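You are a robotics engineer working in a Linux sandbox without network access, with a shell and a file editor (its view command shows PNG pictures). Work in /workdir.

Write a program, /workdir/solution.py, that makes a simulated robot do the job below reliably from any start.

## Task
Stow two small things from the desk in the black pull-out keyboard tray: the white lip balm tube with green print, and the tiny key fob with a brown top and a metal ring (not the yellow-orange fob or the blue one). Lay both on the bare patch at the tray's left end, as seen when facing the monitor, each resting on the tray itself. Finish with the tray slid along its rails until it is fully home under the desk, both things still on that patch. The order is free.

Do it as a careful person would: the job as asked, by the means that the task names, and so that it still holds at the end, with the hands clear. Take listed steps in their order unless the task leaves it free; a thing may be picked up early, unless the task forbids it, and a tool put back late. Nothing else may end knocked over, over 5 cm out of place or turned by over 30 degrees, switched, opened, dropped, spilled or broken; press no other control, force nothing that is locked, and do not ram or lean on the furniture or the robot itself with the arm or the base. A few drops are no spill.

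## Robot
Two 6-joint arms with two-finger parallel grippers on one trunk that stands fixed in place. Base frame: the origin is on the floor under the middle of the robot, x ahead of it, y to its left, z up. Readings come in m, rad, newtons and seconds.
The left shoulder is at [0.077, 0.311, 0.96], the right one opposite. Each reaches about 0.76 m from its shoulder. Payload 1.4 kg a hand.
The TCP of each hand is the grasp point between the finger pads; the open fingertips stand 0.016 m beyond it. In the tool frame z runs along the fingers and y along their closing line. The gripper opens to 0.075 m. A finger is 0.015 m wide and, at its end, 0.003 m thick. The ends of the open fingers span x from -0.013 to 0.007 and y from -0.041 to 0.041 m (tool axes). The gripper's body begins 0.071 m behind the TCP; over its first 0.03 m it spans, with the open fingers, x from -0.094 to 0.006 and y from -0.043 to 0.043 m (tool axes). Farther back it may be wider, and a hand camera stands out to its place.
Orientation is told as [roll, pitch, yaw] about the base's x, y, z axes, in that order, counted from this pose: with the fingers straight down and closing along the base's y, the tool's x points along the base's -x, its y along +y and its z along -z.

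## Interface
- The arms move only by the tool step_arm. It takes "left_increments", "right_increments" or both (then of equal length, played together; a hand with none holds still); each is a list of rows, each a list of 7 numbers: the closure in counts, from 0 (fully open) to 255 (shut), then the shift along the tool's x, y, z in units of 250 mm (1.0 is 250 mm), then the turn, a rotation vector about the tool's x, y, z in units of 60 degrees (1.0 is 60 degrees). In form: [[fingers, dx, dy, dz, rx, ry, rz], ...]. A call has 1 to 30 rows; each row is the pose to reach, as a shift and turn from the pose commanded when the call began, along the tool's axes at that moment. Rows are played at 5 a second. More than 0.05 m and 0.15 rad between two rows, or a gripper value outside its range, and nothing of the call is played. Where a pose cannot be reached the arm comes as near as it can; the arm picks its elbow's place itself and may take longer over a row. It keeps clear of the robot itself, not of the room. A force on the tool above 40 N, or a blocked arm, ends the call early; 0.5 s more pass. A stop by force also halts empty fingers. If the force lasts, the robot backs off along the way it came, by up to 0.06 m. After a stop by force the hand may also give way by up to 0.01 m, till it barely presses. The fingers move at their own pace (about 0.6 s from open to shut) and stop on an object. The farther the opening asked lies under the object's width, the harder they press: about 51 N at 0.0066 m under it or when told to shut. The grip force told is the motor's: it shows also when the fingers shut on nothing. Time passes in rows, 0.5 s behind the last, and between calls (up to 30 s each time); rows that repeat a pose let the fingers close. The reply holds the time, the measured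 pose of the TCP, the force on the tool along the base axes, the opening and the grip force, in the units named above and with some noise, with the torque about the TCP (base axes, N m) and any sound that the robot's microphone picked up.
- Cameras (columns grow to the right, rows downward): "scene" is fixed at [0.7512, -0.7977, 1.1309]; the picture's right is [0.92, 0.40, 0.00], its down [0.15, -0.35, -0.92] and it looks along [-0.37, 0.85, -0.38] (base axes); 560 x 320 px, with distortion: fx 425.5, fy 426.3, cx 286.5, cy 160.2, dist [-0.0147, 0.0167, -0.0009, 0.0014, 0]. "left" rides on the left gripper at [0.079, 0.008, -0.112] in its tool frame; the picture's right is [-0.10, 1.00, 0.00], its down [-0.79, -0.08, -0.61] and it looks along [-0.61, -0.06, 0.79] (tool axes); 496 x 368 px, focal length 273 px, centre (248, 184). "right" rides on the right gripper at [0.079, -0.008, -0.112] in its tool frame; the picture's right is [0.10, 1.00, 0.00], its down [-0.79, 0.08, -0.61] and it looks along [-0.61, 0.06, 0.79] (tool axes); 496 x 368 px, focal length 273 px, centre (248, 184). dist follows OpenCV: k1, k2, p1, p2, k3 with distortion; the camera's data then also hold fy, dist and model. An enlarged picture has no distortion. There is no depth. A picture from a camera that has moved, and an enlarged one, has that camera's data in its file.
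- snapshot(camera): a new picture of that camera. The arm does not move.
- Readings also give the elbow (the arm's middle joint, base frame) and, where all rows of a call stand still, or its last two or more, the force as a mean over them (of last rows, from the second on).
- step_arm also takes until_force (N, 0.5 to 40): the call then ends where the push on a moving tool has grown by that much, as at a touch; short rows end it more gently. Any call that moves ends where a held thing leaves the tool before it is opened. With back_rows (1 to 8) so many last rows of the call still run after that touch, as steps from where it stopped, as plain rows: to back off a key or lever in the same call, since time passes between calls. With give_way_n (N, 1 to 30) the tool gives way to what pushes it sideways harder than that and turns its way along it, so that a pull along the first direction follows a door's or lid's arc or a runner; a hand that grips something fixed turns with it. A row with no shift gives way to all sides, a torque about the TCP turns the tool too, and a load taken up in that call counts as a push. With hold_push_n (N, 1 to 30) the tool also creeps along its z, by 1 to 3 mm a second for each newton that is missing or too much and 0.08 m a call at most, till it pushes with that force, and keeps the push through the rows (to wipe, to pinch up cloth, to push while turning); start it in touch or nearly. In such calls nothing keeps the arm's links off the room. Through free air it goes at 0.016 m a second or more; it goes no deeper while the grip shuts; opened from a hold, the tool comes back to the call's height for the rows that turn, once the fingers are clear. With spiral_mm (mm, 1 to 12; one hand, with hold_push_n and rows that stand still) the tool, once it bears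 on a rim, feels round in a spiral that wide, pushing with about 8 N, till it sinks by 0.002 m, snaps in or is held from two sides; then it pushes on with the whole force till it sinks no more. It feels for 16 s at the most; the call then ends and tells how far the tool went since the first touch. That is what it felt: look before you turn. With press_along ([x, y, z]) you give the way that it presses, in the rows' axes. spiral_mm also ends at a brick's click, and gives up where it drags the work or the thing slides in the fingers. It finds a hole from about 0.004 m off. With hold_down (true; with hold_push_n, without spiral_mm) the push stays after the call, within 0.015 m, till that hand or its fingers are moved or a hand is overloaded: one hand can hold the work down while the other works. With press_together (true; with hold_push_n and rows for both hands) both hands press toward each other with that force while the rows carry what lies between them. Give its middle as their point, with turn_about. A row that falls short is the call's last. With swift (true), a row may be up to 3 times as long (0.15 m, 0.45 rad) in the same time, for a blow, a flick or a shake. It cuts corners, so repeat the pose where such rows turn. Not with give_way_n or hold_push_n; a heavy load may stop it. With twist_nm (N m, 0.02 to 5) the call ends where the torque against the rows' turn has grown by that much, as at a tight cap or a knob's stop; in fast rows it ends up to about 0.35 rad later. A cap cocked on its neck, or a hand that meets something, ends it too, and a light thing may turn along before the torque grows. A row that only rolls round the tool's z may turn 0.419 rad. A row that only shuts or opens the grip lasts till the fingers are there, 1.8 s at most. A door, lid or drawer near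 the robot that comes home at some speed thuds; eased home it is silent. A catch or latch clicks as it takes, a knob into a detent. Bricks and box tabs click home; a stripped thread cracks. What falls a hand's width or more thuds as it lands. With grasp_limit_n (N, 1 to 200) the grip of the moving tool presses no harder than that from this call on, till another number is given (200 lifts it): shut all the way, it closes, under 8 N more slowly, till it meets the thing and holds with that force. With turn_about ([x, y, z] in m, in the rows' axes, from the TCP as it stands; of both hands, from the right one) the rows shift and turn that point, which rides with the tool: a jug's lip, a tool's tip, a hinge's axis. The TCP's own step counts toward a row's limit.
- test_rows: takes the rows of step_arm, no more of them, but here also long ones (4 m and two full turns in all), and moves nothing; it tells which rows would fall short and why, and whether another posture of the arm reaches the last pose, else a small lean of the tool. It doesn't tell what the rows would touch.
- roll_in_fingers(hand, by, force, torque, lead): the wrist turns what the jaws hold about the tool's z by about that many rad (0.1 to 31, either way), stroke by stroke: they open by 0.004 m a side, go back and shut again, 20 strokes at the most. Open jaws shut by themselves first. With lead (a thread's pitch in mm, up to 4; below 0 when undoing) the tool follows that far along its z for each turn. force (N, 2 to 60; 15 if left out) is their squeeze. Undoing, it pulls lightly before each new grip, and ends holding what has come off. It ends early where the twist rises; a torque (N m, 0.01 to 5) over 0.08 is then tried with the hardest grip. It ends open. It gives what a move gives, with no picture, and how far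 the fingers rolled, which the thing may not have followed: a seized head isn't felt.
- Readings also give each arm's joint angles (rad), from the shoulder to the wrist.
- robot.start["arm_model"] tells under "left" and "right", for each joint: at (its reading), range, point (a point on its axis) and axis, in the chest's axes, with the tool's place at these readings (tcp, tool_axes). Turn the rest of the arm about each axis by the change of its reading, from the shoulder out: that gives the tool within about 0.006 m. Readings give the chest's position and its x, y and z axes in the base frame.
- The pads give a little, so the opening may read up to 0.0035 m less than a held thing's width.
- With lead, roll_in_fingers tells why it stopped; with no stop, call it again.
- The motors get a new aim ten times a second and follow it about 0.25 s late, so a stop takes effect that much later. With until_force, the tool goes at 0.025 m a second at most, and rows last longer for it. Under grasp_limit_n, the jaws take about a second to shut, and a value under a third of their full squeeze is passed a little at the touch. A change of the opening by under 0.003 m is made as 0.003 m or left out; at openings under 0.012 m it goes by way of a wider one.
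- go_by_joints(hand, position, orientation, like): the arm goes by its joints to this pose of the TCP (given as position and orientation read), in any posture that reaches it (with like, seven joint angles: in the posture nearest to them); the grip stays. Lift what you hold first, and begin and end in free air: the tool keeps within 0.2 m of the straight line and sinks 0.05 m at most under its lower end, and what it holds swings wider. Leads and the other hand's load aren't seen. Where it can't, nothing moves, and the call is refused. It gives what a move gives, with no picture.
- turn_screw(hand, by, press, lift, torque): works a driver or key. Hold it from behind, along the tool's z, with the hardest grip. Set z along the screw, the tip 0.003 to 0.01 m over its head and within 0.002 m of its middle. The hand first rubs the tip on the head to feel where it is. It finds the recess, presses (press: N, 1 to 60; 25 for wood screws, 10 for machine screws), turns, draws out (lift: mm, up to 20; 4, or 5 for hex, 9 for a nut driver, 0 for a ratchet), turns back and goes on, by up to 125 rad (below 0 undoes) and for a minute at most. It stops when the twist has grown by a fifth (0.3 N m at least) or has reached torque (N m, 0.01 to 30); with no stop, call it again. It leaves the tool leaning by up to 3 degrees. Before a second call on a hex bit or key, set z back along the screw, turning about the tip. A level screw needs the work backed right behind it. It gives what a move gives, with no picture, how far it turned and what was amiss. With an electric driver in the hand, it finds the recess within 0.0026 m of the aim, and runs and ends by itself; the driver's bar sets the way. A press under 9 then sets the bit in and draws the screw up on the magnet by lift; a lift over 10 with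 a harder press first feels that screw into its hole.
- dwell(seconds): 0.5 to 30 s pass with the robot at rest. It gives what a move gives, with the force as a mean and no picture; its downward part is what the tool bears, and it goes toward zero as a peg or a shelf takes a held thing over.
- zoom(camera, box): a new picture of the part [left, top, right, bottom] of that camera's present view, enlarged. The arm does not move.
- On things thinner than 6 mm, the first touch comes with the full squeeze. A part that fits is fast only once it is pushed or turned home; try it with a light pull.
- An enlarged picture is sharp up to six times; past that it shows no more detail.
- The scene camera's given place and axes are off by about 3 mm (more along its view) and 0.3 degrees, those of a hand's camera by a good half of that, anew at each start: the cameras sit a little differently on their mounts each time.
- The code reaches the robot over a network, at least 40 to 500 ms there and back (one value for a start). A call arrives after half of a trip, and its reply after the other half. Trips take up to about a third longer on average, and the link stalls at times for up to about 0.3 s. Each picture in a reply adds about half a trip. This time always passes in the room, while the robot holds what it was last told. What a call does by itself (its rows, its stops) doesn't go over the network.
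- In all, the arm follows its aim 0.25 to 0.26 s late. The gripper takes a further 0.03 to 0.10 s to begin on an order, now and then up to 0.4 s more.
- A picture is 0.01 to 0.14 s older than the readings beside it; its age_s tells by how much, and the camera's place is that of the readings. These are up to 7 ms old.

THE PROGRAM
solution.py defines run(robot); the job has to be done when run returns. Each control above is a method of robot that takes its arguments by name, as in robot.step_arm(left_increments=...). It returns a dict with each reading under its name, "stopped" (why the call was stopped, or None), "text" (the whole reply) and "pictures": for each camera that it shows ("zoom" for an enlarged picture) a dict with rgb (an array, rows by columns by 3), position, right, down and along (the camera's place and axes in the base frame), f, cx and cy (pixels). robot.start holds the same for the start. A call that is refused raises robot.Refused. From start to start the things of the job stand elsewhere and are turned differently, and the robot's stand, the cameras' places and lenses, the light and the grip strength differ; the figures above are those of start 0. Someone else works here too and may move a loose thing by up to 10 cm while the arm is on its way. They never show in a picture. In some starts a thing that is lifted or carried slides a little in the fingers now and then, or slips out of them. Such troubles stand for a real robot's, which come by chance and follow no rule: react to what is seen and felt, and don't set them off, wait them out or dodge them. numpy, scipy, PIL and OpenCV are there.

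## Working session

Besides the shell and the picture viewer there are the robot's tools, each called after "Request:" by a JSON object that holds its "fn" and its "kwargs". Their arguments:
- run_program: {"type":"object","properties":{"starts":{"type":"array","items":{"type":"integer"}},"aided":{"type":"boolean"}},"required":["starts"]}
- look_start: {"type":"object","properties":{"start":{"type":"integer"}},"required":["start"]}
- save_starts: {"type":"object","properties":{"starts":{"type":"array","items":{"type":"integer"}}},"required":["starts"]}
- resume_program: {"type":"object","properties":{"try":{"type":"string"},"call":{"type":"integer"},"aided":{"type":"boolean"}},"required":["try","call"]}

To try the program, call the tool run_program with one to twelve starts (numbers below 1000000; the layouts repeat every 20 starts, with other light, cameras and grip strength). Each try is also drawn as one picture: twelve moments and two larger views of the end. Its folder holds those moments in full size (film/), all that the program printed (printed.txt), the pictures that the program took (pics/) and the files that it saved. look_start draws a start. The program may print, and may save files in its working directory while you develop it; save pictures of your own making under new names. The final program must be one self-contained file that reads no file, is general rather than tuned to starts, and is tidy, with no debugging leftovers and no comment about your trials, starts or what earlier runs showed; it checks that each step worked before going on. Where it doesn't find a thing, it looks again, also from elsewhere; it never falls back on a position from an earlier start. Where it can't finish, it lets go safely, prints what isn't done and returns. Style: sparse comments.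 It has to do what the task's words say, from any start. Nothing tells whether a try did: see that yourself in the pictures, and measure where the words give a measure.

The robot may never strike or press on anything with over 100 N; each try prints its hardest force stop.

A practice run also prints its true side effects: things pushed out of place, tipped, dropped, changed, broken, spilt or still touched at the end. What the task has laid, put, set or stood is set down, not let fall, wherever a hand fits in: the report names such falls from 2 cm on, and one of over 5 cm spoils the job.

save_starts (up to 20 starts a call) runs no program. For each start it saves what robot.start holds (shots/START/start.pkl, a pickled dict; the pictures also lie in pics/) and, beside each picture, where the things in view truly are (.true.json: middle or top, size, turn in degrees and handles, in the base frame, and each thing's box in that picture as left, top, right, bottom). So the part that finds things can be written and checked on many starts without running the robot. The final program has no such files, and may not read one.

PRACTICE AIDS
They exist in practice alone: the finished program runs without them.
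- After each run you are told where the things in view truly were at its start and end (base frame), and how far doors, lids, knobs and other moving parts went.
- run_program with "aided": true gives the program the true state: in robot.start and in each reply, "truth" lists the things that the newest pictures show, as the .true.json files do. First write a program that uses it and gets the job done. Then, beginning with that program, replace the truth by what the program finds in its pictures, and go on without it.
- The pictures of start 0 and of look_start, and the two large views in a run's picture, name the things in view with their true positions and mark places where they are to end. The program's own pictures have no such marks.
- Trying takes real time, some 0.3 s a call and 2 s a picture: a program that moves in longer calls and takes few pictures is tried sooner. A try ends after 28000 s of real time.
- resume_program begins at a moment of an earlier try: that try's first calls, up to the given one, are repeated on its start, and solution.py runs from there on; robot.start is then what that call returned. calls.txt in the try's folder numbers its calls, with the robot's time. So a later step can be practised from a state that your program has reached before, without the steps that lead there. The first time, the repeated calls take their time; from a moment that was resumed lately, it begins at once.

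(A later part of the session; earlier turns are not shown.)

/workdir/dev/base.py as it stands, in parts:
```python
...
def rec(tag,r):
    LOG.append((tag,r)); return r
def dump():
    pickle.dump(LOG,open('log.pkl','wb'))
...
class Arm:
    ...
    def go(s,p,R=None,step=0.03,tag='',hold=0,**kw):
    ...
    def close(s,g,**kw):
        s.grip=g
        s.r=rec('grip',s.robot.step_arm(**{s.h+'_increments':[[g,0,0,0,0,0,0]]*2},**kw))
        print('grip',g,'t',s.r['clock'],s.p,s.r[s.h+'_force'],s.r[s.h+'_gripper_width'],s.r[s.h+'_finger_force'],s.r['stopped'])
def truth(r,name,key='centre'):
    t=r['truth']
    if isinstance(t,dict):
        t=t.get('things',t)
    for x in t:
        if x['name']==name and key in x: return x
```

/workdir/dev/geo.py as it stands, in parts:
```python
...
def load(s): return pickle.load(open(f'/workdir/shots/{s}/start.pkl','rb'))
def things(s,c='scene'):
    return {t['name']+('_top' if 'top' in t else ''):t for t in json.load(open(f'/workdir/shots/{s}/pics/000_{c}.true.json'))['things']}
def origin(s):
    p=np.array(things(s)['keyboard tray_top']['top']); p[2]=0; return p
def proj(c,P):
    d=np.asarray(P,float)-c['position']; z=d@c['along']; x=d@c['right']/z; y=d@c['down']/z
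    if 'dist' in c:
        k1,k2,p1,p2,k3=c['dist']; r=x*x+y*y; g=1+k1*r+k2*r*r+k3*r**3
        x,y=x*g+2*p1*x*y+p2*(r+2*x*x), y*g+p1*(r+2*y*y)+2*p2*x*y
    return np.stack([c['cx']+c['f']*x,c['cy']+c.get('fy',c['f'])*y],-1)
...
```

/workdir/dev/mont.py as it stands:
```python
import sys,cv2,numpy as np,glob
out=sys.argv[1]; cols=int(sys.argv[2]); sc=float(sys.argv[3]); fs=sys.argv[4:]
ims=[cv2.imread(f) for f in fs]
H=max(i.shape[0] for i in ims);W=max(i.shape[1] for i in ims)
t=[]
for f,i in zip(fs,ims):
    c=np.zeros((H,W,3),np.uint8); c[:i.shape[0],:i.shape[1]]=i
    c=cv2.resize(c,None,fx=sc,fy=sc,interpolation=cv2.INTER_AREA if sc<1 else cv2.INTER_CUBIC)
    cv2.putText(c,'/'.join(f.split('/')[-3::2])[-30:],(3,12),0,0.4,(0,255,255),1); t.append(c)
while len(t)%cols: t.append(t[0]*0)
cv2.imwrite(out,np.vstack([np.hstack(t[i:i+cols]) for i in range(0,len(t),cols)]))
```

View /workdir/v/m.png

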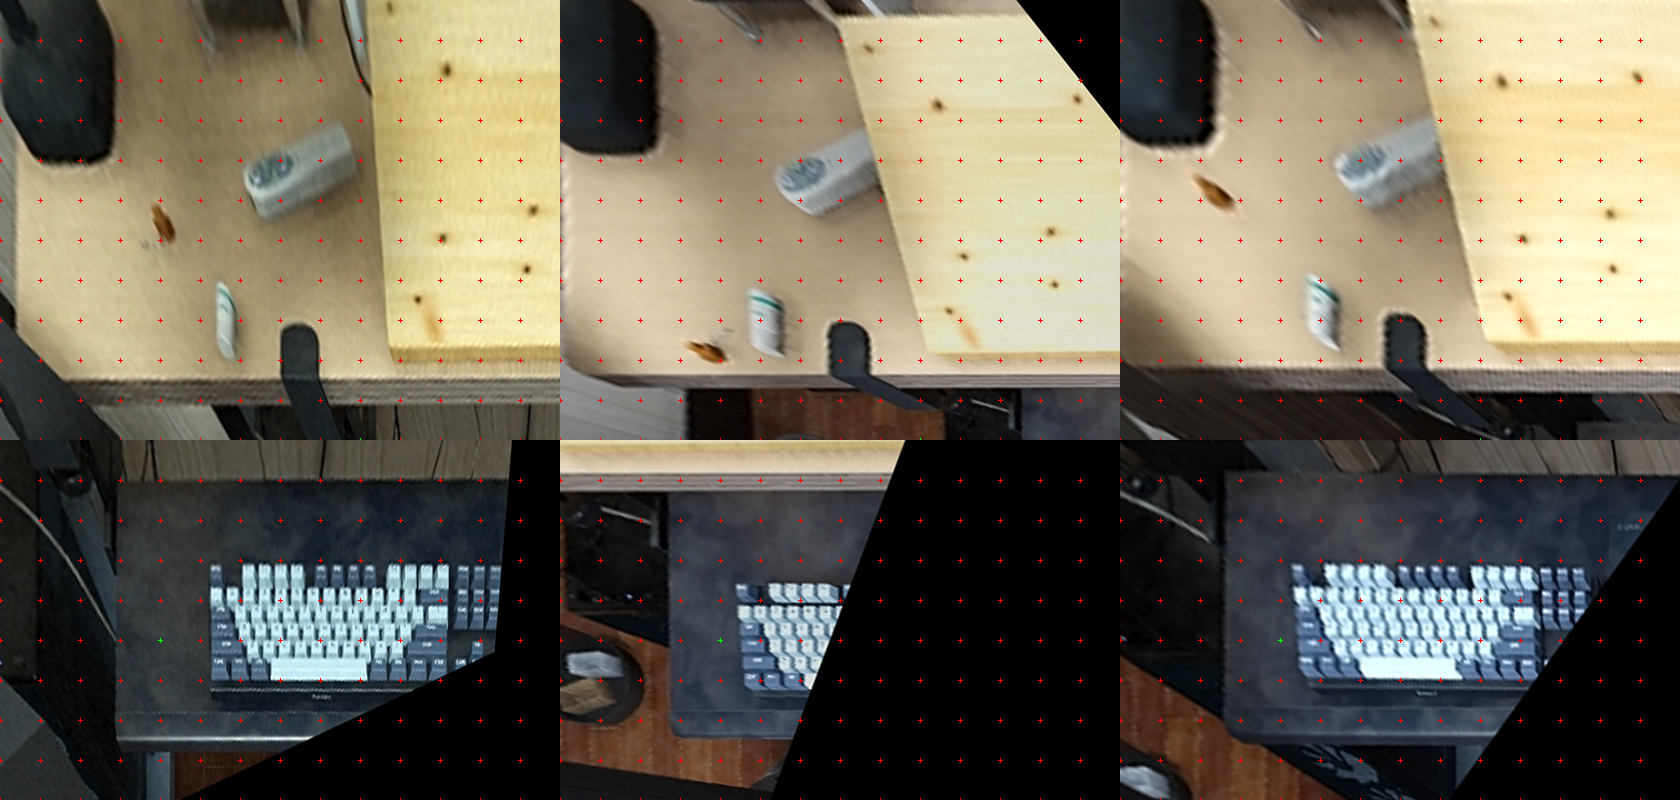

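```bash
cd /workdir; cat >> dev/geo.py <<'E'
from scipy.spatial.transform import Rotation as Rot
from scipy.optimize import least_squares
DOWN=np.diag([-1.,1,-1])
def fk(m,q,chest=(0,0,0.96),pts=False):
    R=np.eye(3); t=np.zeros(3); P=[];A=[]
    for a,p,q0,qi in zip(m['axis'],m['point'],m['at'],q):
        a=np.array(a);p=np.array(p); P.append(R@p+t+chest); A.append(R@a)
        Ri=Rot.from_rotvec(a*(qi-q0)).as_matrix()
        t=t+R@(p-Ri@p); R=R@Ri
    out=R@np.array(m['tcp'])+t+chest, R@np.array(m['tool_axes']).T
    return out+(np.array(P),np.array(A)) if pts else out
def ik(m,p,R,q0=None):
    idx=[0,1,3,4,5,6]; rg=np.array(m['range'])[idx]
    def full(x): q=np.zeros(7); q[idx]=x; return q
    def f(x):
        a,b=fk(m,full(x)); return np.r_[a-p,0.2*Rot.from_matrix(b@R.T).as_rotvec()]
    r=least_squares(f,np.array(m['at'] if q0 is None else q0)[idx],bounds=(rg[:,0],rg[:,1]))
    return full(r.x),np.linalg.norm(r.fun)
def ori(yaw,tilt=0,tdir=0):
    ax=np.array([np.sin(tdir),-np.cos(tdir),0])
    return Rot.from_rotvec(ax*tilt).as_matrix()@Rot.from_euler('z',yaw).as_matrix()@DOWN
def pose(r,h): return np.array(r[h+'_position']), Rot.from_euler('xyz',r[h+'_orientation']).as_matrix()@DOWN
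E
cat > /tmp/a.py <<'E'
import sys; sys.path.insert(0,'dev')
from geo import *
np.set_printoptions(precision=3,suppress=True,linewidth=200)
for s in range(20):
  d=load(s)
  for h in ('left','right'):
    c=d['pictures'][h]; T=things(s,h); tcp=np.array(d[h+'_position'])
    P=[];X=[]
    for k,t in T.items():
        if 'box' in t and (k.endswith(' key') or 'button' in k or k in('lip balm cap','lip balm','brown key fob')):
            b=t['box']
            if b[0]>0 and b[2]<495 and b[1]>0: P.append(t['centre']);X.append([(b[0]+b[2])/2,(b[1]+b[3])/2])
    if len(P)<5: continue
    P=np.array(P);X=np.array(X)
    def f(x):
        R=Rot.from_rotvec(x[:3]).as_matrix()
        c2=dict(c,position=tcp+x[3:]+R@(c['position']-tcp),right=R@c['right'],down=R@c['down'],along=R@c['along'])
        return np.r_[(proj(c2,P)-X).ravel(),x[3:]/0.01*0.5]
    r=least_squares(f,np.zeros(6))
    print(s,h,len(P),'rot',np.round(np.degrees(r.x[:3]),1),'t',np.round(r.x[3:]*1000,0),'rms',np.round(np.sqrt(np.mean(r.fun**2)),2),'f',c['f'],'raw',np.round((proj(c,P)-X).mean(0)))
print('reach left at patch')
for s in (0,1,4,2,9):
    m=load(s)['arm_model']['left'];O=origin(s)
    for yaw in (45,-45):
      for tilt in (0,10,15,20,25,30):
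        q,e=ik(m,O+[0,0,0.585]-0.03*V,ori(np.radians(yaw),np.radians(tilt),-np.pi/4))
        if e<1e-3: print(s,yaw,tilt,q,round(e,4))
E
python3 /tmp/a.py
```

```text
0 right 7 rot [-3.9  3.1 -0.1] t [10. 17.  3.] rms 0.47 f 272.8 raw [-3. -5.]
1 left 11 rot [1.9 0.2 1.3] t [ 1. -2.  0.] rms 0.89 f 272.8 raw [ 8. -1.]
1 right 8 rot [-3.5  2.5  2.1] t [ 9. 18. -2.] rms 0.55 f 272.8 raw [ 3. -6.]
2 left 8 rot [ 1.4 -0.8  0.6] t [-15.  -3.  -1.] rms 0.79 f 272.8 raw [ 4. -6.]
2 right 9 rot [-2.7 -1.2  0.2] t [-15.  -1.  -6.] rms 0.84 f 272.8 raw [-10.  -9.]
3 right 8 rot [-4.3 -2.4 -2.4] t [ 4. 19. -4.] rms 0.58 f 272.8 raw [-10.   8.]
4 left 12 rot [-0.5 -1.1  0.3] t [-4. -7.  4.] rms 0.93 f 272.8 raw [-5.  3.]
4 right 8 rot [ 1.2 -1.7 -1.1] t [-12.   5.  -2.] rms 0.84 f 272.8 raw [7. 1.]
5 left 12 rot [2.5 4.8 2.3] t [ 3. 13. -5.] rms 1.26 f 272.8 raw [ 20. -16.]
5 right 8 rot [ 1.5 -3.3  1.1] t [ 1. -8. -0.] rms 1.12 f 272.8 raw [ 1. 11.]
6 left 5 rot [-1.8 -5.1  1.5] t [ -6.  10. -32.] rms 1.16 f 272.8 raw [4. 4.]
6 right 5 rot [-1.  -1.  -1.6] t [ 7. 19.  3.] rms 1.31 f 272.8 raw [ 1. 11.]
7 left 8 rot [ 0.1 -1.6  2.4] t [-13.  -6.  12.] rms 1.21 f 272.8 raw [1. 6.]
7 right 8 rot [ 1.9 -3.9  4.8] t [-5. -0. -9.] rms 0.84 f 272.8 raw [18.  6.]
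8 left 13 rot [ 1.1  1.4 -1.2] t [  3.  16. -15.] rms 0.95 f 272.8 raw [ 11. -11.]
8 right 11 rot [-4.4  1.1  3. ] t [ 2. 18.  3.] rms 0.66 f 272.8 raw [-2. -3.]
9 left 9 rot [ 1.8 -3.4  1.3] t [-14.  -3.   4.] rms 0.92 f 272.8 raw [7. 6.]
9 right 9 rot [ 3.9 -2.7  3.2] t [3. 6. 3.] rms 1.03 f 272.8 raw [23. 13.]
10 left 12 rot [-1.  -2.1  0.5] t [-2. -6.  3.] rms 1.04 f 272.8 raw [-5.  8.]
10 right 8 rot [-1.5  0.8  3.3] t [-9. -1. -5.] rms 0.82 f 272.8 raw [  3. -15.]
11 left 7 rot [ 3.7  2.1 -1.7] t [ -0. -13.   2.] rms 0.91 f 272.8 raw [-2. -4.]
12 left 8 rot [ 1.8 -1.7 -1.4] t [-14.  -1.   2.] rms 0.92 f 272.8 raw [ 4. -3.]
12 right 9 rot [-5.  -0.1  3.8] t [-9. -2. -6.] rms 0.65 f 272.8 raw [-11. -18.]
13 right 10 rot [-0.  -2.7  0.1] t [ -6. -11.  -7.] rms 0.75 f 272.8 raw [-7.  4.]
14 left 9 rot [ 0.3 -2.1 -2.6] t [-3. -3.  0.] rms 0.86 f 272.8 raw [-5.  2.]
14 right 8 rot [-0.2 -0.3 -3.4] t [-5. -1. -3.] rms 0.6 f 272.8 raw [-9.  0.]
15 left 10 rot [-1.3  0.6 -2.7] t [-2.  1.  3.] rms 1.26 f 272.8 raw [-11.  -3.]
15 right 9 rot [-2.4 -1.3  2. ] t [-11.   4.  -5.] rms 0.88 f 272.8 raw [-1. -9.]
16 left 10 rot [ 5.5  3.1 -1.7] t [-16.  -1.  -3.] rms 0.95 f 272.8 raw [ 14. -28.]
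16 right 8 rot [-3.9  0.5  0.7] t [ 9. 18.  4.] rms 0.51 f 272.8 raw [-2.  2.]
17 right 8 rot [-3.7  4.8  3.6] t [ 5. 17. -4.] rms 0.5 f 272.8 raw [  5. -15.]
18 left 12 rot [-0.3  0.2  1.8] t [-4. -1.  1.] rms 0.89 f 272.8 raw [ 1. -2.]
18 right 10 rot [-0.2  0.7 -2.4] t [-12.   1.  -2.] rms 0.71 f 272.8 raw [-5. -5.]
reach left at patch
0 45 25 [0.748 1.662 0.    0.705 0.338 1.555 1.537] 0.0
0 45 30 [0.747 1.595 0.    0.906 0.118 1.552 1.538] 0.0
0 -45 30 [0.829 1.855 0.    0.24  0.52  1.593 0.038] 0.0009
1 45 10 [0.652 1.697 0.    0.545 0.727 1.548 1.439] 0.0
1 45 15 [0.648 1.565 0.    0.855 0.462 1.535 1.438] 0.0
1 45 20 [0.644 1.497 0.    1.045 0.254 1.523 1.438] 0.0
1 45 25 [0.64  1.458 0.    1.187 0.065 1.51  1.439] 0.0
1 45 30 [ 0.636  1.438  0.     1.298 -0.113  1.496  1.441] 0.0
1 -45 20 [ 0.737  1.644  0.     0.639  0.51   1.554 -0.045] 0.0
1 -45 25 [ 0.736  1.53   0.     0.914  0.261  1.55  -0.045] 0.0
1 -45 30 [ 0.734  1.466  0.     1.097  0.055  1.545 -0.044] 0.0
4 45 10 [0.844 1.657 0.    0.631 0.68  1.581 1.629] 0.0
4 45 15 [0.846 1.544 0.    0.903 0.433 1.586 1.629] 0.0
4 45 20 [0.848 1.482 0.    1.083 0.228 1.592 1.629] 0.0
4 45 25 [0.849 1.445 0.    1.221 0.04  1.598 1.629] 0.0
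4 45 30 [ 0.851  1.428  0.     1.329 -0.138  1.604  1.628] 0.0
4 -45 20 [0.925 1.69  0.    0.54  0.565 1.618 0.131] 0.0
4 -45 25 [0.929 1.554 0.    0.858 0.296 1.631 0.13 ] 0.0
4 -45 30 [0.933 1.485 0.    1.052 0.086 1.644 0.128] 0.0
2 45 0 [0.845 1.58  0.    0.784 0.778 1.571 1.631] 0.0
2 45 10 [0.849 1.412 0.    1.196 0.36  1.582 1.633] 0.0
2 45 15 [0.851 1.367 0.    1.338 0.176 1.588 1.634] 0.0
2 45 20 [ 0.853  1.339  0.     1.456 -0.001  1.594  1.634] 0.0
2 45 25 [ 0.855  1.326  0.     1.554 -0.174  1.6    1.634] 0.0
2 45 30 [ 0.857  1.328  0.     1.635 -0.344  1.607  1.633] 0.0
2 -45 10 [0.929 1.605 0.    0.709 0.654 1.596 0.141] 0.0
2 -45 15 [0.933 1.49  0.    0.973 0.42  1.609 0.143] 0.0
2 -45 20 [0.937 1.417 0.    1.159 0.22  1.623 0.143] 0.0
2 -45 25 [0.942 1.367 0.    1.308 0.034 1.637 0.142] 0.0
2 -45 30 [ 0.947  1.336  0.     1.432 -0.144  1.651  0.14 ] 0.0
9 45 0 [0.646 1.601 0.    0.736 0.804 1.571 1.431] 0.0
9 45 10 [0.637 1.423 0.    1.166 0.379 1.545 1.425] 0.0
9 45 15 [0.633 1.377 0.    1.311 0.195 1.531 1.423] 0.0
9 45 20 [0.628 1.348 0.    1.43  0.019 1.517 1.423] 0.0
9 45 25 [ 0.623  1.334  0.     1.53  -0.153  1.502  1.423] 0.0
9 45 30 [ 0.618  1.334  0.     1.612 -0.322  1.487  1.426] 0.0
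9 -45 10 [ 0.735  1.569  0.     0.789  0.609  1.562 -0.05 ] 0.0
9 -45 15 [ 0.733  1.466  0.     1.029  0.386  1.557 -0.05 ] 0.0
9 -45 20 [ 0.732  1.397  0.     1.207  0.189  1.552 -0.05 ] 0.0
9 -45 25 [ 0.73   1.351  0.     1.351  0.004  1.547 -0.05 ] 0.0
9 -45 30 [ 0.728  1.322  0.     1.471 -0.175  1.542 -0.049] 0.0
```

```bash
cd /workdir; cat >> dev/base.py <<'E'
U=np.array([1,-1,0])/2**.5; V=np.array([1,1,0])/2**.5; Z=np.array([0,0,1.])
def proj(c,P):
    d=np.asarray(P,float)-c['position']; z=d@c['along']
    return np.array([c['cx']+c['f']*(d@c['right'])/z,c['cy']+c['f']*(d@c['down'])/z])
def zoom_at(robot,cam,c,P,w,tag='zoom'):
    H,W=c['rgb'].shape[:2]; h=w*H/W
    x,y=proj(c,P); x=np.clip(x,w/2,W-w/2); y=np.clip(y,h/2,H-h/2)
    return rec(tag,robot.zoom(camera=cam,box=[int(x-w/2),int(y-h/2),int(x+w/2),int(y+h/2)]))
E
cat > dev/e2.py <<'E'
def run(robot):
    s=robot.start; rec('start',s); sc=s['pictures']['scene']
    L=Arm(robot,'left'); Rr=Arm(robot,'right')
    try:
        b=np.array(truth(s,'lip balm')['centre']); f=np.array(truth(s,'brown key fob')['centre']); O=np.array(truth(s,'keyboard tray','top')['top']); O[2]=0
        D=lambda u,v,z: O+u*U+v*V+z*Z
        Rr.go([0.25,-0.4,0.98],tag='park')
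        p=D(-0.27,0.12,0.77); d=p-sc['position']; az=np.arctan2(d[1],d[0])
        for yaw in (az-np.pi/2, az-np.pi):
            L.go(p,ori(yaw),tag='pose'); L.go(p,ori(yaw),tag='pose')
            zoom_at(robot,'scene',sc,p+[0,0,0.12],280)
            zoom_at(robot,'scene',sc,p,93)
        R=ori(np.pi/4)
        p=b-0.008*V
        L.grip=110
        L.go([p[0],p[1],0.78],R,tag='a');L.go([p[0],p[1],0.745],R,tag='a');L.go([p[0],p[1],0.74],R,tag='a')
        for k in range(10):
            L.r=rec('dn',robot.step_arm(left_increments=[[L.grip,0,0,0.003/0.25,0,0,0]]*2)); print(k,L.p,L.r['left_orientation'],L.r['left_force'],L.r['left_gripper_width'])
        rec('snap',robot.snapshot(camera='left'))
        zoom_at(robot,'scene',sc,p,93)
        for k in range(3):
            L.r=rec('dn',robot.step_arm(left_increments=[[L.grip,0,0,-0.003/0.25,0,0,0]]*2)); print('up',L.p,L.r['left_orientation'],L.r['left_force'])
        L.close(255,grasp_limit_n=20)
        L.go(L.p+[0,0,0.04],R,tag='lift')
        rec('snap',robot.snapshot(camera='left'))
        R2=ori(np.pi/4,np.radians(20),-np.pi/4)
        L.go(D(-0.02,0.1,0.78),R2,tag='c1')
        L.go(D(-0.015,-0.045,0.76),R2,tag='c2')
        rec('snap',robot.snapshot(camera='left'))
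        L.go(D(-0.015,-0.045,0.62),R2,tag='c3'); L.go(D(-0.015,-0.045,0.605),R2,tag='c3')
        rec('snap',robot.snapshot(camera='left'))
        for k in range(10):
            d=L.R.T@[0,0,-0.003/0.25]
            L.r=rec('dn',robot.step_arm(left_increments=[[L.grip,*d,0,0,0]]*2)); print(k,L.p,L.r['left_orientation'],L.r['left_force'],L.r['left_gripper_width'])
        rec('snap',robot.snapshot(camera='scene'))
        L.close(165)
        r=rec('snap',robot.snapshot(camera='left')); print(truth(r,'lip balm'))
        L.go(L.p-0.06*L.R[:,2],tag='out')
        r=rec('snap',robot.snapshot(camera='left')); print(truth(r,'lip balm'))
        L.go(L.p+[0,0,0.15],tag='out')
    finally:
        dump()
E
cat dev/base.py dev/e2.py > solution.py
```

```text
(no output)
```

Request:
{"fn": "run_program", "kwargs": {"starts": [14], "aided": true}}

```text
start 14: the program ran to its end; ended at 68 s after 52 calls; force stops 0; side effects: none; picture: runs/003_start14/film.png
truly, at the start (base frame, m): lip balm middle [0.467, 0.099, 0.715], turned -45.0 degrees; keyboard tray top [0.487, -0.119, 0.568], turned -45.0 degrees; brown key fob middle [0.416, 0.157, 0.712], turned -26.0 degrees; keyboard tray middle [0.714, -0.284, 0.558], slid to 0.24 (shut 0.0, open 0.24); brown key fob's button middle [0.431, 0.161, 0.72], slid to -0.0 (shut 0.0, open 0.004); lip balm cap middle [0.448, 0.079, 0.715], turned -45.0 degrees; microphone boom swivel middle [0.514, 0.441, 0.977], turned to -0.0 degrees (shut 0.0, open 60.0); white remote's on button middle [0.609, 0.177, 0.723], slid to -0.0 (shut 0.0, open 0.001); microphone boom wing knob middle [0.494, 0.462, 0.979], turned to 0.0 degrees (shut 0.0, open 90.0); white remote's cooler button middle [0.623,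 0.163, 0.723], slid to -0.0 (shut 0.0, open 0.001); microphone boom middle [0.542, 0.457, 1.003], turned to -0.0 degrees (shut 0.0, open 35.0); left ctrl key middle [0.497, -0.217, 0.593], slid to -0.0 (shut 0.0, open 0.004); left shift key middle [0.517, -0.211, 0.594], slid to -0.0 (shut 0.0, open 0.004); caps lock key middle [0.527, -0.194, 0.595], slid to -0.0 (shut 0.0, open 0.004); left clamp knob middle [0.513, 0.021, 0.637], turned to 0.0 degrees (shut 0.0, open 90.0); system key middle [0.514, -0.234, 0.593], slid to -0.0 (shut 0.0, open 0.004)
truly, at the end (base frame, m): lip balm middle [0.446, -0.104, 0.576], turned -82.0 degrees; keyboard tray top [0.487, -0.119, 0.568], turned -45.0 degrees; brown key fob middle [0.416, 0.157, 0.712], turned -26.0 degrees; keyboard tray middle [0.714, -0.284, 0.558], slid to 0.24 (shut 0.0, open 0.24); lip balm cap middle [0.42, -0.108, 0.576], turned -82.0 degrees; left ctrl key middle [0.497, -0.217, 0.593], slid to -0.0 (shut 0.0, open 0.004); left clamp knob middle [0.513, 0.021, 0.637], turned to 0.0 degrees (shut 0.0, open 90.0); caps lock key middle [0.527, -0.194, 0.595], slid to -0.0 (shut 0.0, open 0.004); Tab key middle [0.539, -0.179, 0.597], slid to -0.0 (shut 0.0, open 0.004); tick key middle [0.549, -0.162, 0.598], slid to -0.0 (shut 0.0, open 0.004); left shift key middle [0.517, -0.211, 0.594], slid to -0.0 (shut 0.0, open 0.004); escape key middle [0.567, -0.145, 0.6], slid to -0.0 (shut 0.0, open 0.004); 1 key middle [0.563, -0.176, 0.598], slid to -0.0 (shut 0.0, open 0.004); system key middle [0.514, -0.234, 0.593], slid to -0.0 (shut 0.0, open 0.004); Q key middle [0.556, -0.196, 0.597], slid to -0.0 (shut 0.0, open 0.004); A key middle [0.546, -0.212, 0.595], slid to -0.0 (shut 0.0, open 0.004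)
truly, parts that move: keyboard tray slides from 0 (shut) to 240 (open) mm: 240 at the start, 240 to 240 on the way, 240 at the end; brown key fob's button slides from 0 (shut) to 4 (open) mm: -0 at the start, -0 to -0 on the way, -0 at the end; microphone boom swivel turns from 0 (shut) to 60 (open) degrees: -0 at the start, -0 to -0 on the way, -0 at the end; white remote's on button slides from 0 (shut) to 1 (open) mm: -0 at the start, -0 to -0 on the way, -0 at the end; microphone boom wing knob turns from 0 (shut) to 90 (open) degrees: 0 at the start, 0 to 0 on the way, 0 at the end; white remote's cooler button slides from 0 (shut) to 1 (open) mm: -0 at the start, -0 to -0 on the way, -0 at the end; microphone boom turns from 0 (shut) to 35 (open) degrees: -0 at the start, -0 to -0 on the way, -0 at the end; left ctrl key slides from 0 (shut) to 4 (open) mm: -0 at the start, -0 to -0 on the way, -0 at the end
0.002, 0.791] [0.0, -0.4, 0.9] 0.043
6 [0.4628 0.0941 0.7243] [-0.002, -0.002, 0.791] [-1.0, -0.5, 3.8] 0.043
7 [0.4629 0.094  0.7241] [-0.002, -0.002, 0.791] [-4.7, 1.4, 4.5] 0.043
8 [0.4629 0.0939 0.7239] [-0.002, -0.002, 0.791] [-5.3, 1.5, 6.3] 0.043
9 [0.4629 0.0939 0.7237] [-0.002, -0.002, 0.791] [-6.1, 1.9, 7.2] 0.043
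up [0.4629 0.0939 0.7239] [-0.002, 0.0, 0.791] [-5.5, 1.7, 5.8]
up [0.4627 0.0935 0.724 ] [-0.002, 0.0, 0.791] [-3.1, 1.4, 5.2]
up [0.4628 0.0938 0.7242] [-0.002, 0.0, 0.791] [0.5, -0.7, 4.1]
grip 255 t 38.0 [0.4616 0.0952 0.7237] [-3.9, 2.1, 5.4] 0.0154 16.1 None
lift t 39.8 p [0.4564 0.0961 0.7477] err [ -5.2   0.9 -16. ] [0.6 1.2 0.2] F [6.2, -2.2, -3.1] w 0.0154 15.9 None []
c1 t 42.6 p [ 0.5479 -0.0323  0.793 ] err [ 4.3  1.8 13. ] [-0.2 -1.2 -0. ] F [-9.2, 5.7, 0.2] w 0.0154 15.8 None []
c2 t 44.6 p [ 0.4446 -0.144   0.7621] err [ 0.  -3.8  2.1] [-0.5  0.2 -0.4] F [-2.5, 4.5, 1.1] w 0.0154 15.5 None []
c3 t 47.1 p [ 0.4434 -0.1393  0.621 ] err [-1.2  0.9  1. ] [0.4 0.1 0.5] F [-9.1, 8.4, 6.2] w 0.0154 16.2 None []
c3 t 48.4 p [ 0.4435 -0.1421  0.6025] err [-1.1 -1.9 -2.5] [-0.2 -0.2 -0.1] F [-3.9, 4.5, 2.5] w 0.0154 15.9 None []
0 [ 0.4441 -0.1422  0.6   ] [-0.353, 0.0, 0.784] [2.6, -1.1, -0.2] 0.0154
1 [ 0.4449 -0.1425  0.5979] [-0.36, -0.002, 0.784] [-1.7, 1.9, -0.1] 0.0154
2 [ 0.4451 -0.1413  0.593 ] [-0.356, 0.0, 0.785] [5.8, -6.0, -3.1] 0.0154
3 [ 0.4447 -0.1414  0.5908] [-0.359, 0.0, 0.785] [-7.4, 7.6, 5.3] 0.0154
4 [ 0.4456 -0.1438  0.5904] [-0.36, 0.0, 0.784] [1.0, -1.4, -1.9] 0.0154
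5 [ 0.4471 -0.1433  0.5899] [-0.358, 0.0, 0.786] [-5.9, 4.8, 5.1] 0.0154
6 [ 0.4476 -0.1437  0.5898] [-0.359, 0.002, 0.785] [-5.9, 5.5, 5.7] 0.0154
7 [ 0.4481 -0.1444  0.5894] [-0.358, 0.003, 0.785] [-4.7, 3.5, 6.2] 0.0154
8 [ 0.4485 -0.1451  0.5895] [-0.356, 0.003, 0.786] [-5.4, 6.2, 7.1] 0.0154
9 [ 0.4492 -0.1459  0.5894] [-0.354, 0.007, 0.784] [-5.0, 5.0, 7.4] 0.0154
grip 165 t 63.6 [ 0.4539 -0.1507  0.5917] [-1.3, 0.8, 6.5] 0.0266 0.1 None
{'name': 'lip balm', 'centre': [0.466, -0.153, 0.576], 'size': [0.016, 0.016, 0.06], 'yaw': 131.0, 'tilt': 90, 'foot_top_z': [0.567, 0.585]}
out t 65.1 p [ 0.4264 -0.1222  0.6164] err [-11.7  12.2 -30.8] [0. 0. 0.] F [7.8, -6.7, -5.8] w 0.0266 0.1 None []
{'name': 'lip balm', 'centre': [0.446, -0.102, 0.576], 'size': [0.016, 0.016, 0.06], 'yaw': -82.0, 'tilt': 90, 'foot_top_z': [0.565, 0.588]}
out t 67.5 p [ 0.4258 -0.1198  0.7662] err [-0.6  2.4 -0.2] [0. 0. 0.] F [2.9, -2.7, -1.8] w 0.0266 0.0 None []
```

```bash
cd /workdir; head -16 runs/003_start14/printed.txt; python3 dev/mont.py v/m.png 4 0.85 $(ls runs/003_start14/pics/*.png | grep -v /000_)
```

```text
park t 2.7 p [ 0.2485 -0.3997  0.9767] err [-1.5  0.3 -3.3] [0. 0. 0.] F [0.4, 0.2, -3.1] w 0.075 0.0 None []
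pose t 4.6 p [0.3819 0.1563 0.7754] err [ 1.  -0.5  5.4] [-0.1 -0.7 -0.7] F [-0.6, -0.2, 2.9] w 0.075 0.0 None []
pose t 5.6 p [0.3793 0.1572 0.7683] err [-1.6  0.4 -1.7] [-0.   0.2  0. ] F [-1.9, -0.5, 2.3] w 0.075 0.1 None []
pose t 9.9 p [0.3798 0.1589 0.763 ] err [-1.1  2.1 -7. ] [0.5 1.2 1.1] F [5.0, -2.6, -2.2] w 0.075 0.1 None []
pose t 10.9 p [0.3817 0.1557 0.7702] err [ 0.8 -1.1  0.2] [-0.1  0.1  0.1] F [3.6, -1.8, -1.8] w 0.075 0.0 None []
a t 16.3 p [0.4609 0.0896 0.7871] err [-0.4 -3.7  7.1] [-0.5 -1.2 -1.3] F [-4.6, 1.5, 0.3] w 0.043 0.1 None []
a t 17.5 p [0.4621 0.0933 0.747 ] err [ 0.8 -0.   2. ] [ 0.  -0.2  0.1] F [-6.7, 2.4, 2.4] w 0.043 0.0 None []
a t 18.5 p [0.4624 0.0933 0.7421] err [ 1.1 -0.   2.1] [ 0.  -0.2  0.2] F [-3.2, 1.3, 2.4] w 0.043 0.0 None []
0 [0.463  0.0933 0.7395] [-0.002, -0.002, 0.789] [-0.2, -0.4, 1.6] 0.043
1 [0.4634 0.0937 0.7367] [-0.004, -0.003, 0.791] [0.3, -0.5, 1.6] 0.043
2 [0.4624 0.094  0.7323] [0.0, -0.002, 0.791] [-3.0, 0.2, 1.4] 0.043
3 [0.462  0.0944 0.7298] [0.002, 0.0, 0.79] [-1.9, -0.1, 2.7] 0.043
4 [0.4629 0.0939 0.7275] [-0.003, -0.002, 0.791] [0.2, -0.9, 1.4] 0.043
5 [0.4628 0.0941 0.7248] [-0.002, -0.002, 0.791] [0.0, -0.4, 0.9] 0.043
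6 [0.4628 0.0941 0.7243] [-0.002, -0.002, 0.791] [-1.0, -0.5, 3.8] 0.043
7 [0.4629 0.094  0.7241] [-0.002, -0.002, 0.791] [-4.7, 1.4, 4.5] 0.043
```

View /workdir/v/m.png

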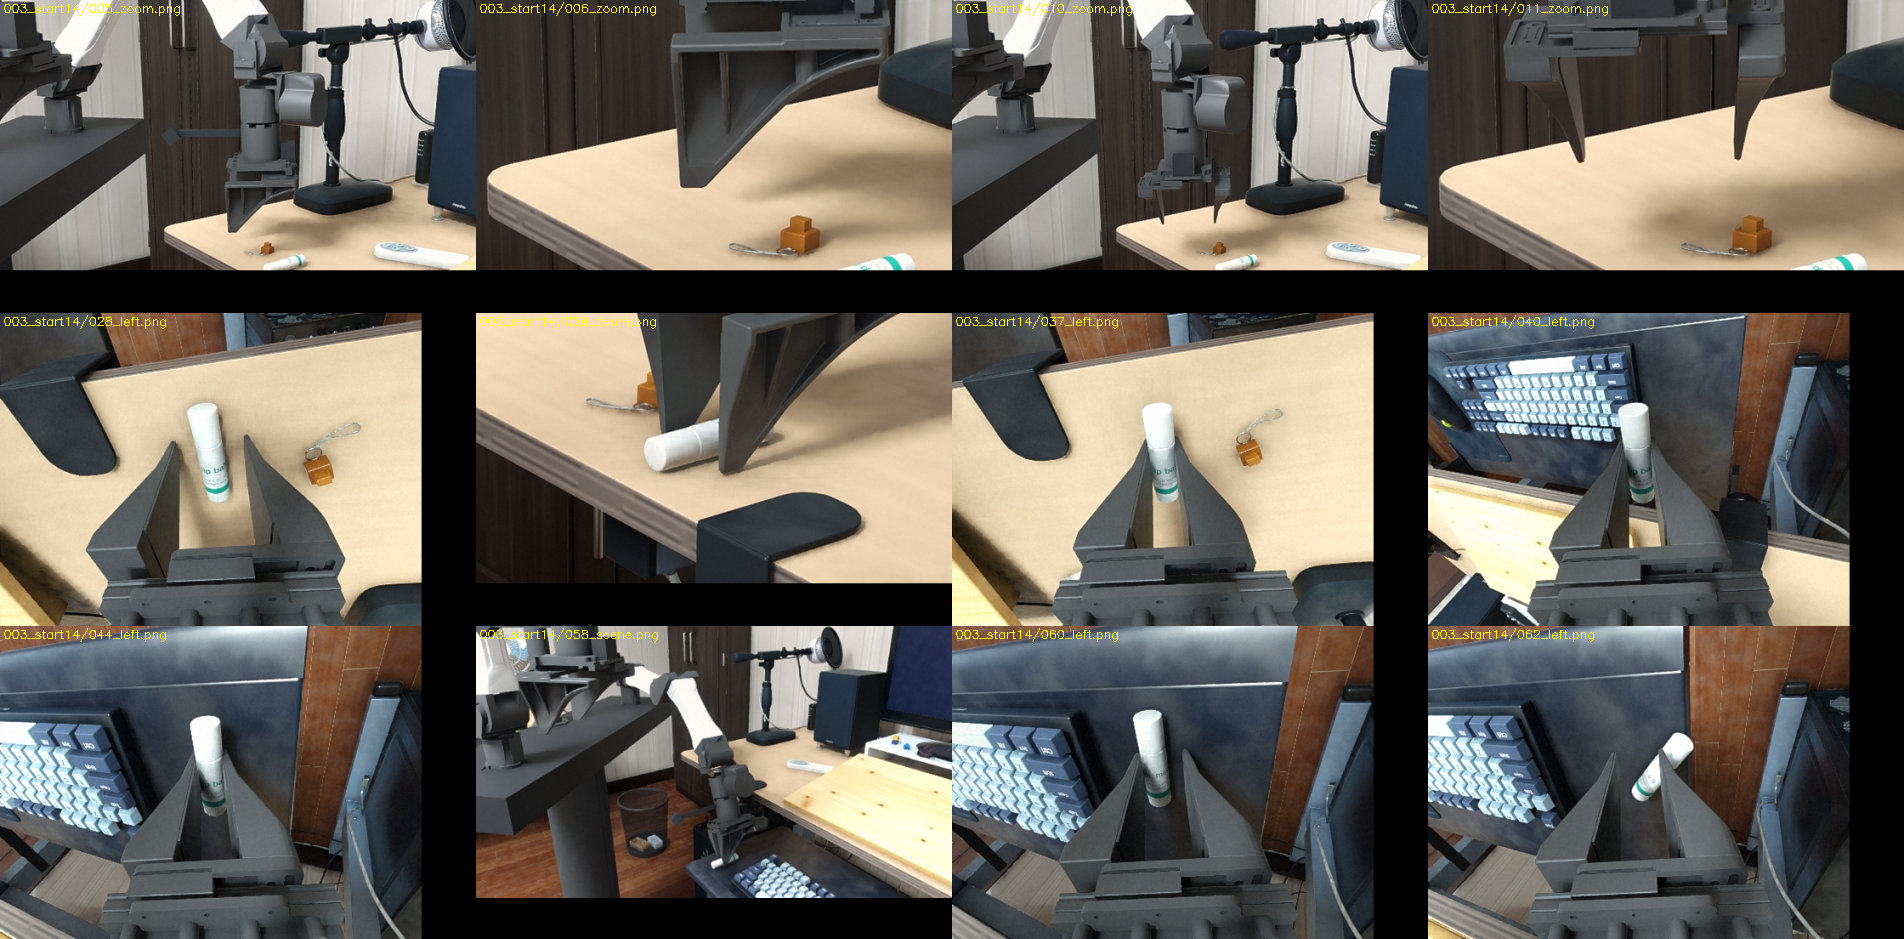

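```bash
cd /workdir; cat > /tmp/a.py <<'E'
import sys; sys.path.insert(0,'dev')
from geo import *
np.set_printoptions(precision=2,suppress=True,linewidth=200)
for s in (0,1,4,2,9):
    m=load(s)['arm_model']['right'];O=origin(s); b=np.array([0.06,-0.3,0])-O
    print('start',s,'Rbase',b@U,b@V)
    for u in (0.0,0.12):
      for v,ps in ((-0.16,(30,45,55,65)),(-0.02,(55,65,75)),(0.15,(55,72,80))):
        out=[]
        for p in ps:
            R=ori(np.pi/4,np.radians(p),np.pi/4)
            q,e=ik(m,O+[0,0,0.558]+u*U+v*V-0.016*R[:,2],R,[0.5,1.8,0,1.5,-0.5,1.57,0])
            P=fk(m,q,pts=True)[2]
            out.append(f'{p}:{"ok " if e<1e-3 else "NO "}{q[[0,1,3,4,5,6]]} wx={P[4][0]:.2f},{P[4][2]:.2f}')
        print('  ',u,v,' | '.join(out))
E
python3 /tmp/a.py
```

```text
start 0 Rbase -0.17394826817189066 -0.4299209229614208
   0.0 -0.16 30:ok [ 0.11  1.19  2.26 -0.73  1.25 -0.61] wx=0.31,0.81 | 45:ok [-0.01  1.34  2.34 -1.16  1.04 -0.62] wx=0.26,0.78 | 55:ok [-0.09  1.49  2.33 -1.42  0.89 -0.6 ] wx=0.24,0.75 | 65:NO [-0.19  1.6   2.26 -1.54  0.71 -0.6 ] wx=0.23,0.73
   0.0 -0.02 55:ok [ 0.24  1.43  1.97 -1.14  1.13 -0.34] wx=0.33,0.75 | 65:ok [ 0.2   1.57  1.95 -1.43  1.05 -0.27] wx=0.31,0.71 | 75:NO [ 0.16  1.66  1.86 -1.54  0.94 -0.23] wx=0.31,0.69
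   0.0 0.15 55:ok [ 0.42  1.61  1.16 -0.56  1.27 -0.22] wx=0.45,0.74 | 72:ok [ 0.39  1.76  1.19 -1.04  1.2  -0.13] wx=0.42,0.68 | 80:ok [ 0.38  1.88  1.09 -1.22  1.17 -0.07] wx=0.40,0.65
   0.12 -0.16 30:ok [-0.15  1.23  1.86 -0.28  1.16 -0.87] wx=0.40,0.81 | 45:ok [-0.26  1.29  1.96 -0.57  0.91 -0.88] wx=0.36,0.78 | 55:ok [-0.32  1.37  1.97 -0.77  0.75 -0.86] wx=0.33,0.76 | 65:ok [-0.39  1.48  1.95 -0.98  0.58 -0.79] wx=0.31,0.73
   0.12 -0.02 55:ok [-0.01  1.45  1.63 -0.72  0.94 -0.53] wx=0.42,0.75 | 65:ok [-0.05  1.55  1.63 -1.    0.83 -0.44] wx=0.39,0.72 | 75:ok [-0.09  1.7   1.55 -1.29  0.74 -0.3 ] wx=0.37,0.68
   0.12 0.15 55:ok [ 0.21  1.88  0.49 -0.1   1.11 -0.35] wx=0.53,0.75 | 72:ok [ 0.17  1.96  0.64 -0.64  0.99 -0.21] wx=0.50,0.68 | 80:NO [ 0.16  2.06  0.56 -0.82  0.97 -0.13] wx=0.48,0.65
start 1 Rbase -0.1237436867076458 -0.4801255044256657
   0.0 -0.16 30:ok [ 0.35  1.2   2.21 -0.75  1.36 -0.38] wx=0.30,0.80 | 45:ok [ 0.28  1.36  2.31 -1.25  1.22 -0.37] wx=0.26,0.77 | 55:NO [ 0.22  1.51  2.31 -1.54  1.11 -0.35] wx=0.23,0.75 | 65:NO [ 0.12  1.55  2.24 -1.54  0.94 -0.39] wx=0.24,0.73
   0.0 -0.02 55:ok [ 0.43  1.44  1.88 -1.1   1.28 -0.21] wx=0.33,0.74 | 65:ok [ 0.41  1.57  1.86 -1.4   1.23 -0.17] wx=0.31,0.71 | 75:NO [ 0.38  1.67  1.78 -1.54  1.17 -0.13] wx=0.30,0.68
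   0.0 0.15 55:ok [ 0.55  1.73  0.86 -0.39  1.37 -0.14] wx=0.45,0.74 | 72:ok [ 0.53  1.85  0.94 -0.89  1.33 -0.08] wx=0.42,0.68 | 80:ok [ 0.52  1.97  0.83 -1.05  1.31 -0.05] wx=0.41,0.65
   0.12 -0.16 30:ok [ 0.05  1.22  1.9  -0.39  1.23 -0.67] wx=0.39,0.81 | 45:ok [-0.05  1.3   2.03 -0.78  1.02 -0.66] wx=0.35,0.78 | 55:ok [-0.11  1.4   2.05 -1.04  0.88 -0.62] wx=0.32,0.75 | 65:ok [-0.17  1.53  2.02 -1.3   0.74 -0.54] wx=0.30,0.72
   0.12 -0.02 55:ok [ 0.16  1.47  1.61 -0.79  1.07 -0.39] wx=0.41,0.75 | 65:ok [ 0.12  1.57  1.61 -1.08  0.98 -0.32] wx=0.39,0.71 | 75:ok [ 0.1   1.71  1.54 -1.35  0.91 -0.21] wx=0.37,0.67
   0.12 0.15 55:NO [ 0.34  2.    0.24 -0.03  1.22 -0.26] wx=0.52,0.74 | 72:NO [ 0.31  2.06  0.39 -0.52  1.13 -0.16] wx=0.49,0.69 | 80:NO [ 0.3   2.06  0.5  -0.76  1.12 -0.11] wx=0.48,0.66
start 4 Rbase -0.12374368670764577 -0.3797163414971759
   0.0 -0.16 30:ok [ 0.15  1.27  2.5  -1.06  1.27 -0.57] wx=0.23,0.80 | 45:ok [-0.01  1.5   2.53 -1.5   1.04 -0.62] wx=0.19,0.78 | 55:NO [-0.17  1.58  2.48 -1.54  0.81 -0.72] wx=0.18,0.76 | 65:NO [-0.35  1.68  2.4  -1.54  0.56 -0.84] wx=0.17,0.74
   0.0 -0.02 55:ok [ 0.3   1.47  2.21 -1.44  1.18 -0.29] wx=0.26,0.74 | 65:NO [ 0.24  1.55  2.15 -1.54  1.06 -0.29] wx=0.26,0.73 | 75:NO [ 0.16  1.6   2.07 -1.54  0.9  -0.31] wx=0.27,0.71
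   0.0 0.15 55:ok [ 0.49  1.49  1.56 -0.85  1.33 -0.17] wx=0.38,0.74 | 72:ok [ 0.46  1.69  1.54 -1.33  1.26 -0.1 ] wx=0.35,0.68 | 80:ok [ 0.45  1.81  1.45 -1.51  1.24 -0.06] wx=0.34,0.65
   0.12 -0.16 30:ok [-0.19  1.18  2.17 -0.52  1.15 -0.9 ] wx=0.33,0.81 | 45:ok [-0.32  1.28  2.22 -0.78  0.89 -0.96] wx=0.29,0.79 | 55:ok [-0.41  1.38  2.21 -0.93  0.7  -0.97] wx=0.27,0.76 | 65:ok [-0.49  1.49  2.16 -1.06  0.52 -0.95] wx=0.25,0.74
   0.12 -0.02 55:ok [-0.02  1.41  1.95 -1.    0.94 -0.54] wx=0.35,0.75 | 65:ok [-0.07  1.54  1.93 -1.28  0.82 -0.45] wx=0.32,0.72 | 75:NO [-0.11  1.69  1.83 -1.54  0.71 -0.32] wx=0.30,0.68
   0.12 0.15 55:ok [ 0.24  1.57  1.26 -0.58  1.14 -0.33] wx=0.46,0.75 | 72:ok [ 0.2   1.73  1.27 -1.06  1.02 -0.2 ] wx=0.43,0.68 | 80:ok [ 0.19  1.86  1.17 -1.25  0.98 -0.12] wx=0.41,0.65
start 2 Rbase -0.07353910524340095 -0.3804234482783625
   0.0 -0.16 30:ok [ 0.37  1.34  2.58 -1.26  1.37 -0.36] wx=0.20,0.80 | 45:NO [ 0.19  1.5   2.57 -1.54  1.14 -0.47] wx=0.18,0.78 | 55:NO [-0.06  1.59  2.52 -1.54  0.83 -0.68] wx=0.18,0.77 | 65:NO [-0.36  1.75  2.44 -1.54  0.49 -0.94] wx=0.15,0.74
   0.0 -0.02 55:NO [ 0.48  1.5   2.26 -1.54  1.32 -0.18] wx=0.23,0.74 | 65:NO [ 0.43  1.52  2.2  -1.54  1.22 -0.2 ] wx=0.24,0.74 | 75:NO [ 0.35  1.56  2.14 -1.54  1.07 -0.23] wx=0.25,0.72
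   0.0 0.15 55:ok [ 0.61  1.48  1.62 -0.91  1.42 -0.1 ] wx=0.35,0.74 | 72:ok [ 0.59  1.68  1.6  -1.39  1.38 -0.06] wx=0.32,0.68 | 80:NO [ 0.58  1.8   1.51 -1.54  1.37 -0.04] wx=0.31,0.65
   0.12 -0.16 30:ok [-0.07  1.2   2.33 -0.74  1.18 -0.79] wx=0.29,0.81 | 45:ok [-0.22  1.34  2.38 -1.06  0.93 -0.84] wx=0.25,0.78 | 55:ok [-0.32  1.46  2.36 -1.24  0.75 -0.86] wx=0.23,0.76 | 65:ok [-0.42  1.59  2.29 -1.4   0.56 -0.84] wx=0.21,0.73
   0.12 -0.02 55:ok [ 0.1   1.42  2.08 -1.2   1.02 -0.44] wx=0.31,0.75 | 65:ok [ 0.05  1.57  2.04 -1.48  0.92 -0.37] wx=0.29,0.71 | 75:NO [-0.01  1.65  1.95 -1.54  0.77 -0.34] wx=0.29,0.69
   0.12 0.15 55:ok [ 0.34  1.53  1.41 -0.71  1.21 -0.27] wx=0.43,0.74 | 72:ok [ 0.3   1.7   1.41 -1.19  1.11 -0.16] wx=0.39,0.68 | 80:ok [ 0.29  1.83  1.31 -1.37  1.08 -0.09] wx=0.38,0.65
start 9 Rbase -0.07283199846221441 -0.4801255044256657
   0.0 -0.16 30:ok [ 0.52  1.21  2.28 -0.85  1.44 -0.23] wx=0.27,0.80 | 45:ok [ 0.47  1.4   2.38 -1.4   1.35 -0.23] wx=0.22,0.77 | 55:NO [ 0.41  1.48  2.35 -1.54  1.25 -0.24] wx=0.22,0.76 | 65:NO [ 0.32  1.52  2.3  -1.54  1.09 -0.29] wx=0.23,0.75
   0.0 -0.02 55:ok [ 0.57  1.44  1.93 -1.18  1.4  -0.12] wx=0.30,0.74 | 65:ok [ 0.56  1.58  1.92 -1.48  1.36 -0.1 ] wx=0.28,0.71 | 75:NO [ 0.54  1.65  1.84 -1.54  1.31 -0.09] wx=0.28,0.69
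   0.0 0.15 55:ok [ 0.64  1.69  0.96 -0.46  1.45 -0.08] wx=0.42,0.74 | 72:ok [ 0.63  1.82  1.03 -0.95  1.42 -0.05] wx=0.39,0.68 | 80:ok [ 0.63  1.94  0.93 -1.12  1.42 -0.03] wx=0.38,0.65
   0.12 -0.16 30:ok [ 0.16  1.2   2.05 -0.55  1.27 -0.56] wx=0.35,0.80 | 45:ok [ 0.07  1.31  2.17 -0.99  1.09 -0.55] wx=0.31,0.78 | 55:ok [ 0.01  1.44  2.18 -1.27  0.96 -0.51] wx=0.28,0.75 | 65:ok [-0.05  1.59  2.14 -1.54  0.83 -0.44] wx=0.26,0.72
   0.12 -0.02 55:ok [ 0.26  1.45  1.74 -0.94  1.15 -0.32] wx=0.38,0.75 | 65:ok [ 0.23  1.56  1.74 -1.23  1.08 -0.25] wx=0.35,0.71 | 75:ok [ 0.21  1.71  1.66 -1.5   1.01 -0.17] wx=0.34,0.67
   0.12 0.15 55:ok [ 0.42  1.87  0.53 -0.19  1.27 -0.22] wx=0.50,0.74 | 72:ok [ 0.4   1.94  0.69 -0.72  1.2  -0.13] wx=0.46,0.68 | 80:NO [ 0.39  2.06  0.58 -0.87  1.18 -0.08] wx=0.45,0.65
```

```bash
cd /workdir; cat > dev/e3.py <<'E'
def run(robot):
    s=robot.start; rec('start',s); sc=s['pictures']['scene']
    L=Arm(robot,'left'); A=Arm(robot,'right')
    try:
        O=np.array(truth(s,'keyboard tray','top')['top']); O[2]=0
        D=lambda u,v,z: O+u*U+v*V+z*Z
        zoom_at(robot,'scene',sc,D(-0.03,-0.11,0.558),93)
        A.grip=255
        def at(v,z,p):
            R=ori(np.pi/4,np.radians(p),np.pi/4); return D(0.06,v,z)-0.016*R[:,2],R
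        A.go(*at(-0.17,0.75,30),tag='a')
        A.go(*at(-0.16,0.56,40),tag='b')
        A.go(*at(-0.15,0.555,42),tag='b')
        rec('snap',robot.snapshot(camera='right'))
        rec('snap',robot.snapshot(camera='scene'))
        v=-0.15;p=42
        while v<0.20:
            v2=v+(0.015 if v<0.09 else 0.008); p2=np.interp(v2,[-0.15,-0.1,0.1],[42,45,72])
            a,Ra=at(v,0.555,p); b,Rb=at(v2,0.555,p2)
            d=Ra.T@(b-a)/0.25; w=Rot.from_matrix(Ra.T@Rb).as_rotvec()/(np.pi/3)
            A.r=rec('push',robot.step_arm(right_increments=[[255,*(d*k/3),*(w*k/3)] for k in (1,2,3)]))
            v,p=v2,p2
            tip=A.p+0.016*A.R[:,2]-O; F=np.array(A.r['right_force'])
            extra=[l for l in A.r['text'].split('\n') if not l.startswith(('left','right','chest','clock'))]
            print(f'cmd {v:.3f} tip {tip@U:.4f} {tip@V:.4f} {tip[2]:.4f} p {np.degrees(np.arccos(-A.R[2,2])):.0f}/{p:.0f} F {F@U:.0f} {F@V:.0f} {F[2]:.0f}',truth(A.r,'keyboard tray','now')['now'],A.r['stopped'],extra,[k for k in A.r if 'sound' in k])
            if A.r['stopped'] or F@V<-30: break
        rec('snap',robot.snapshot(camera='scene'))
        zoom_at(robot,'scene',sc,D(0.03,0.1,0.6),160)
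        rec('snap',robot.snapshot(camera='right'))
        A.go(*at(-0.05,0.57,50),tag='back')
        rec('snap',robot.snapshot(camera='right'))
        A.go(*at(-0.10,0.68,35),tag='back')
        rec('snap',robot.snapshot(camera='right'))
        zoom_at(robot,'scene',sc,D(0.03,0.1,0.6),160)
    finally:
        dump()
E
cat dev/base.py dev/e3.py > solution.py
```

```text
(no output)
```

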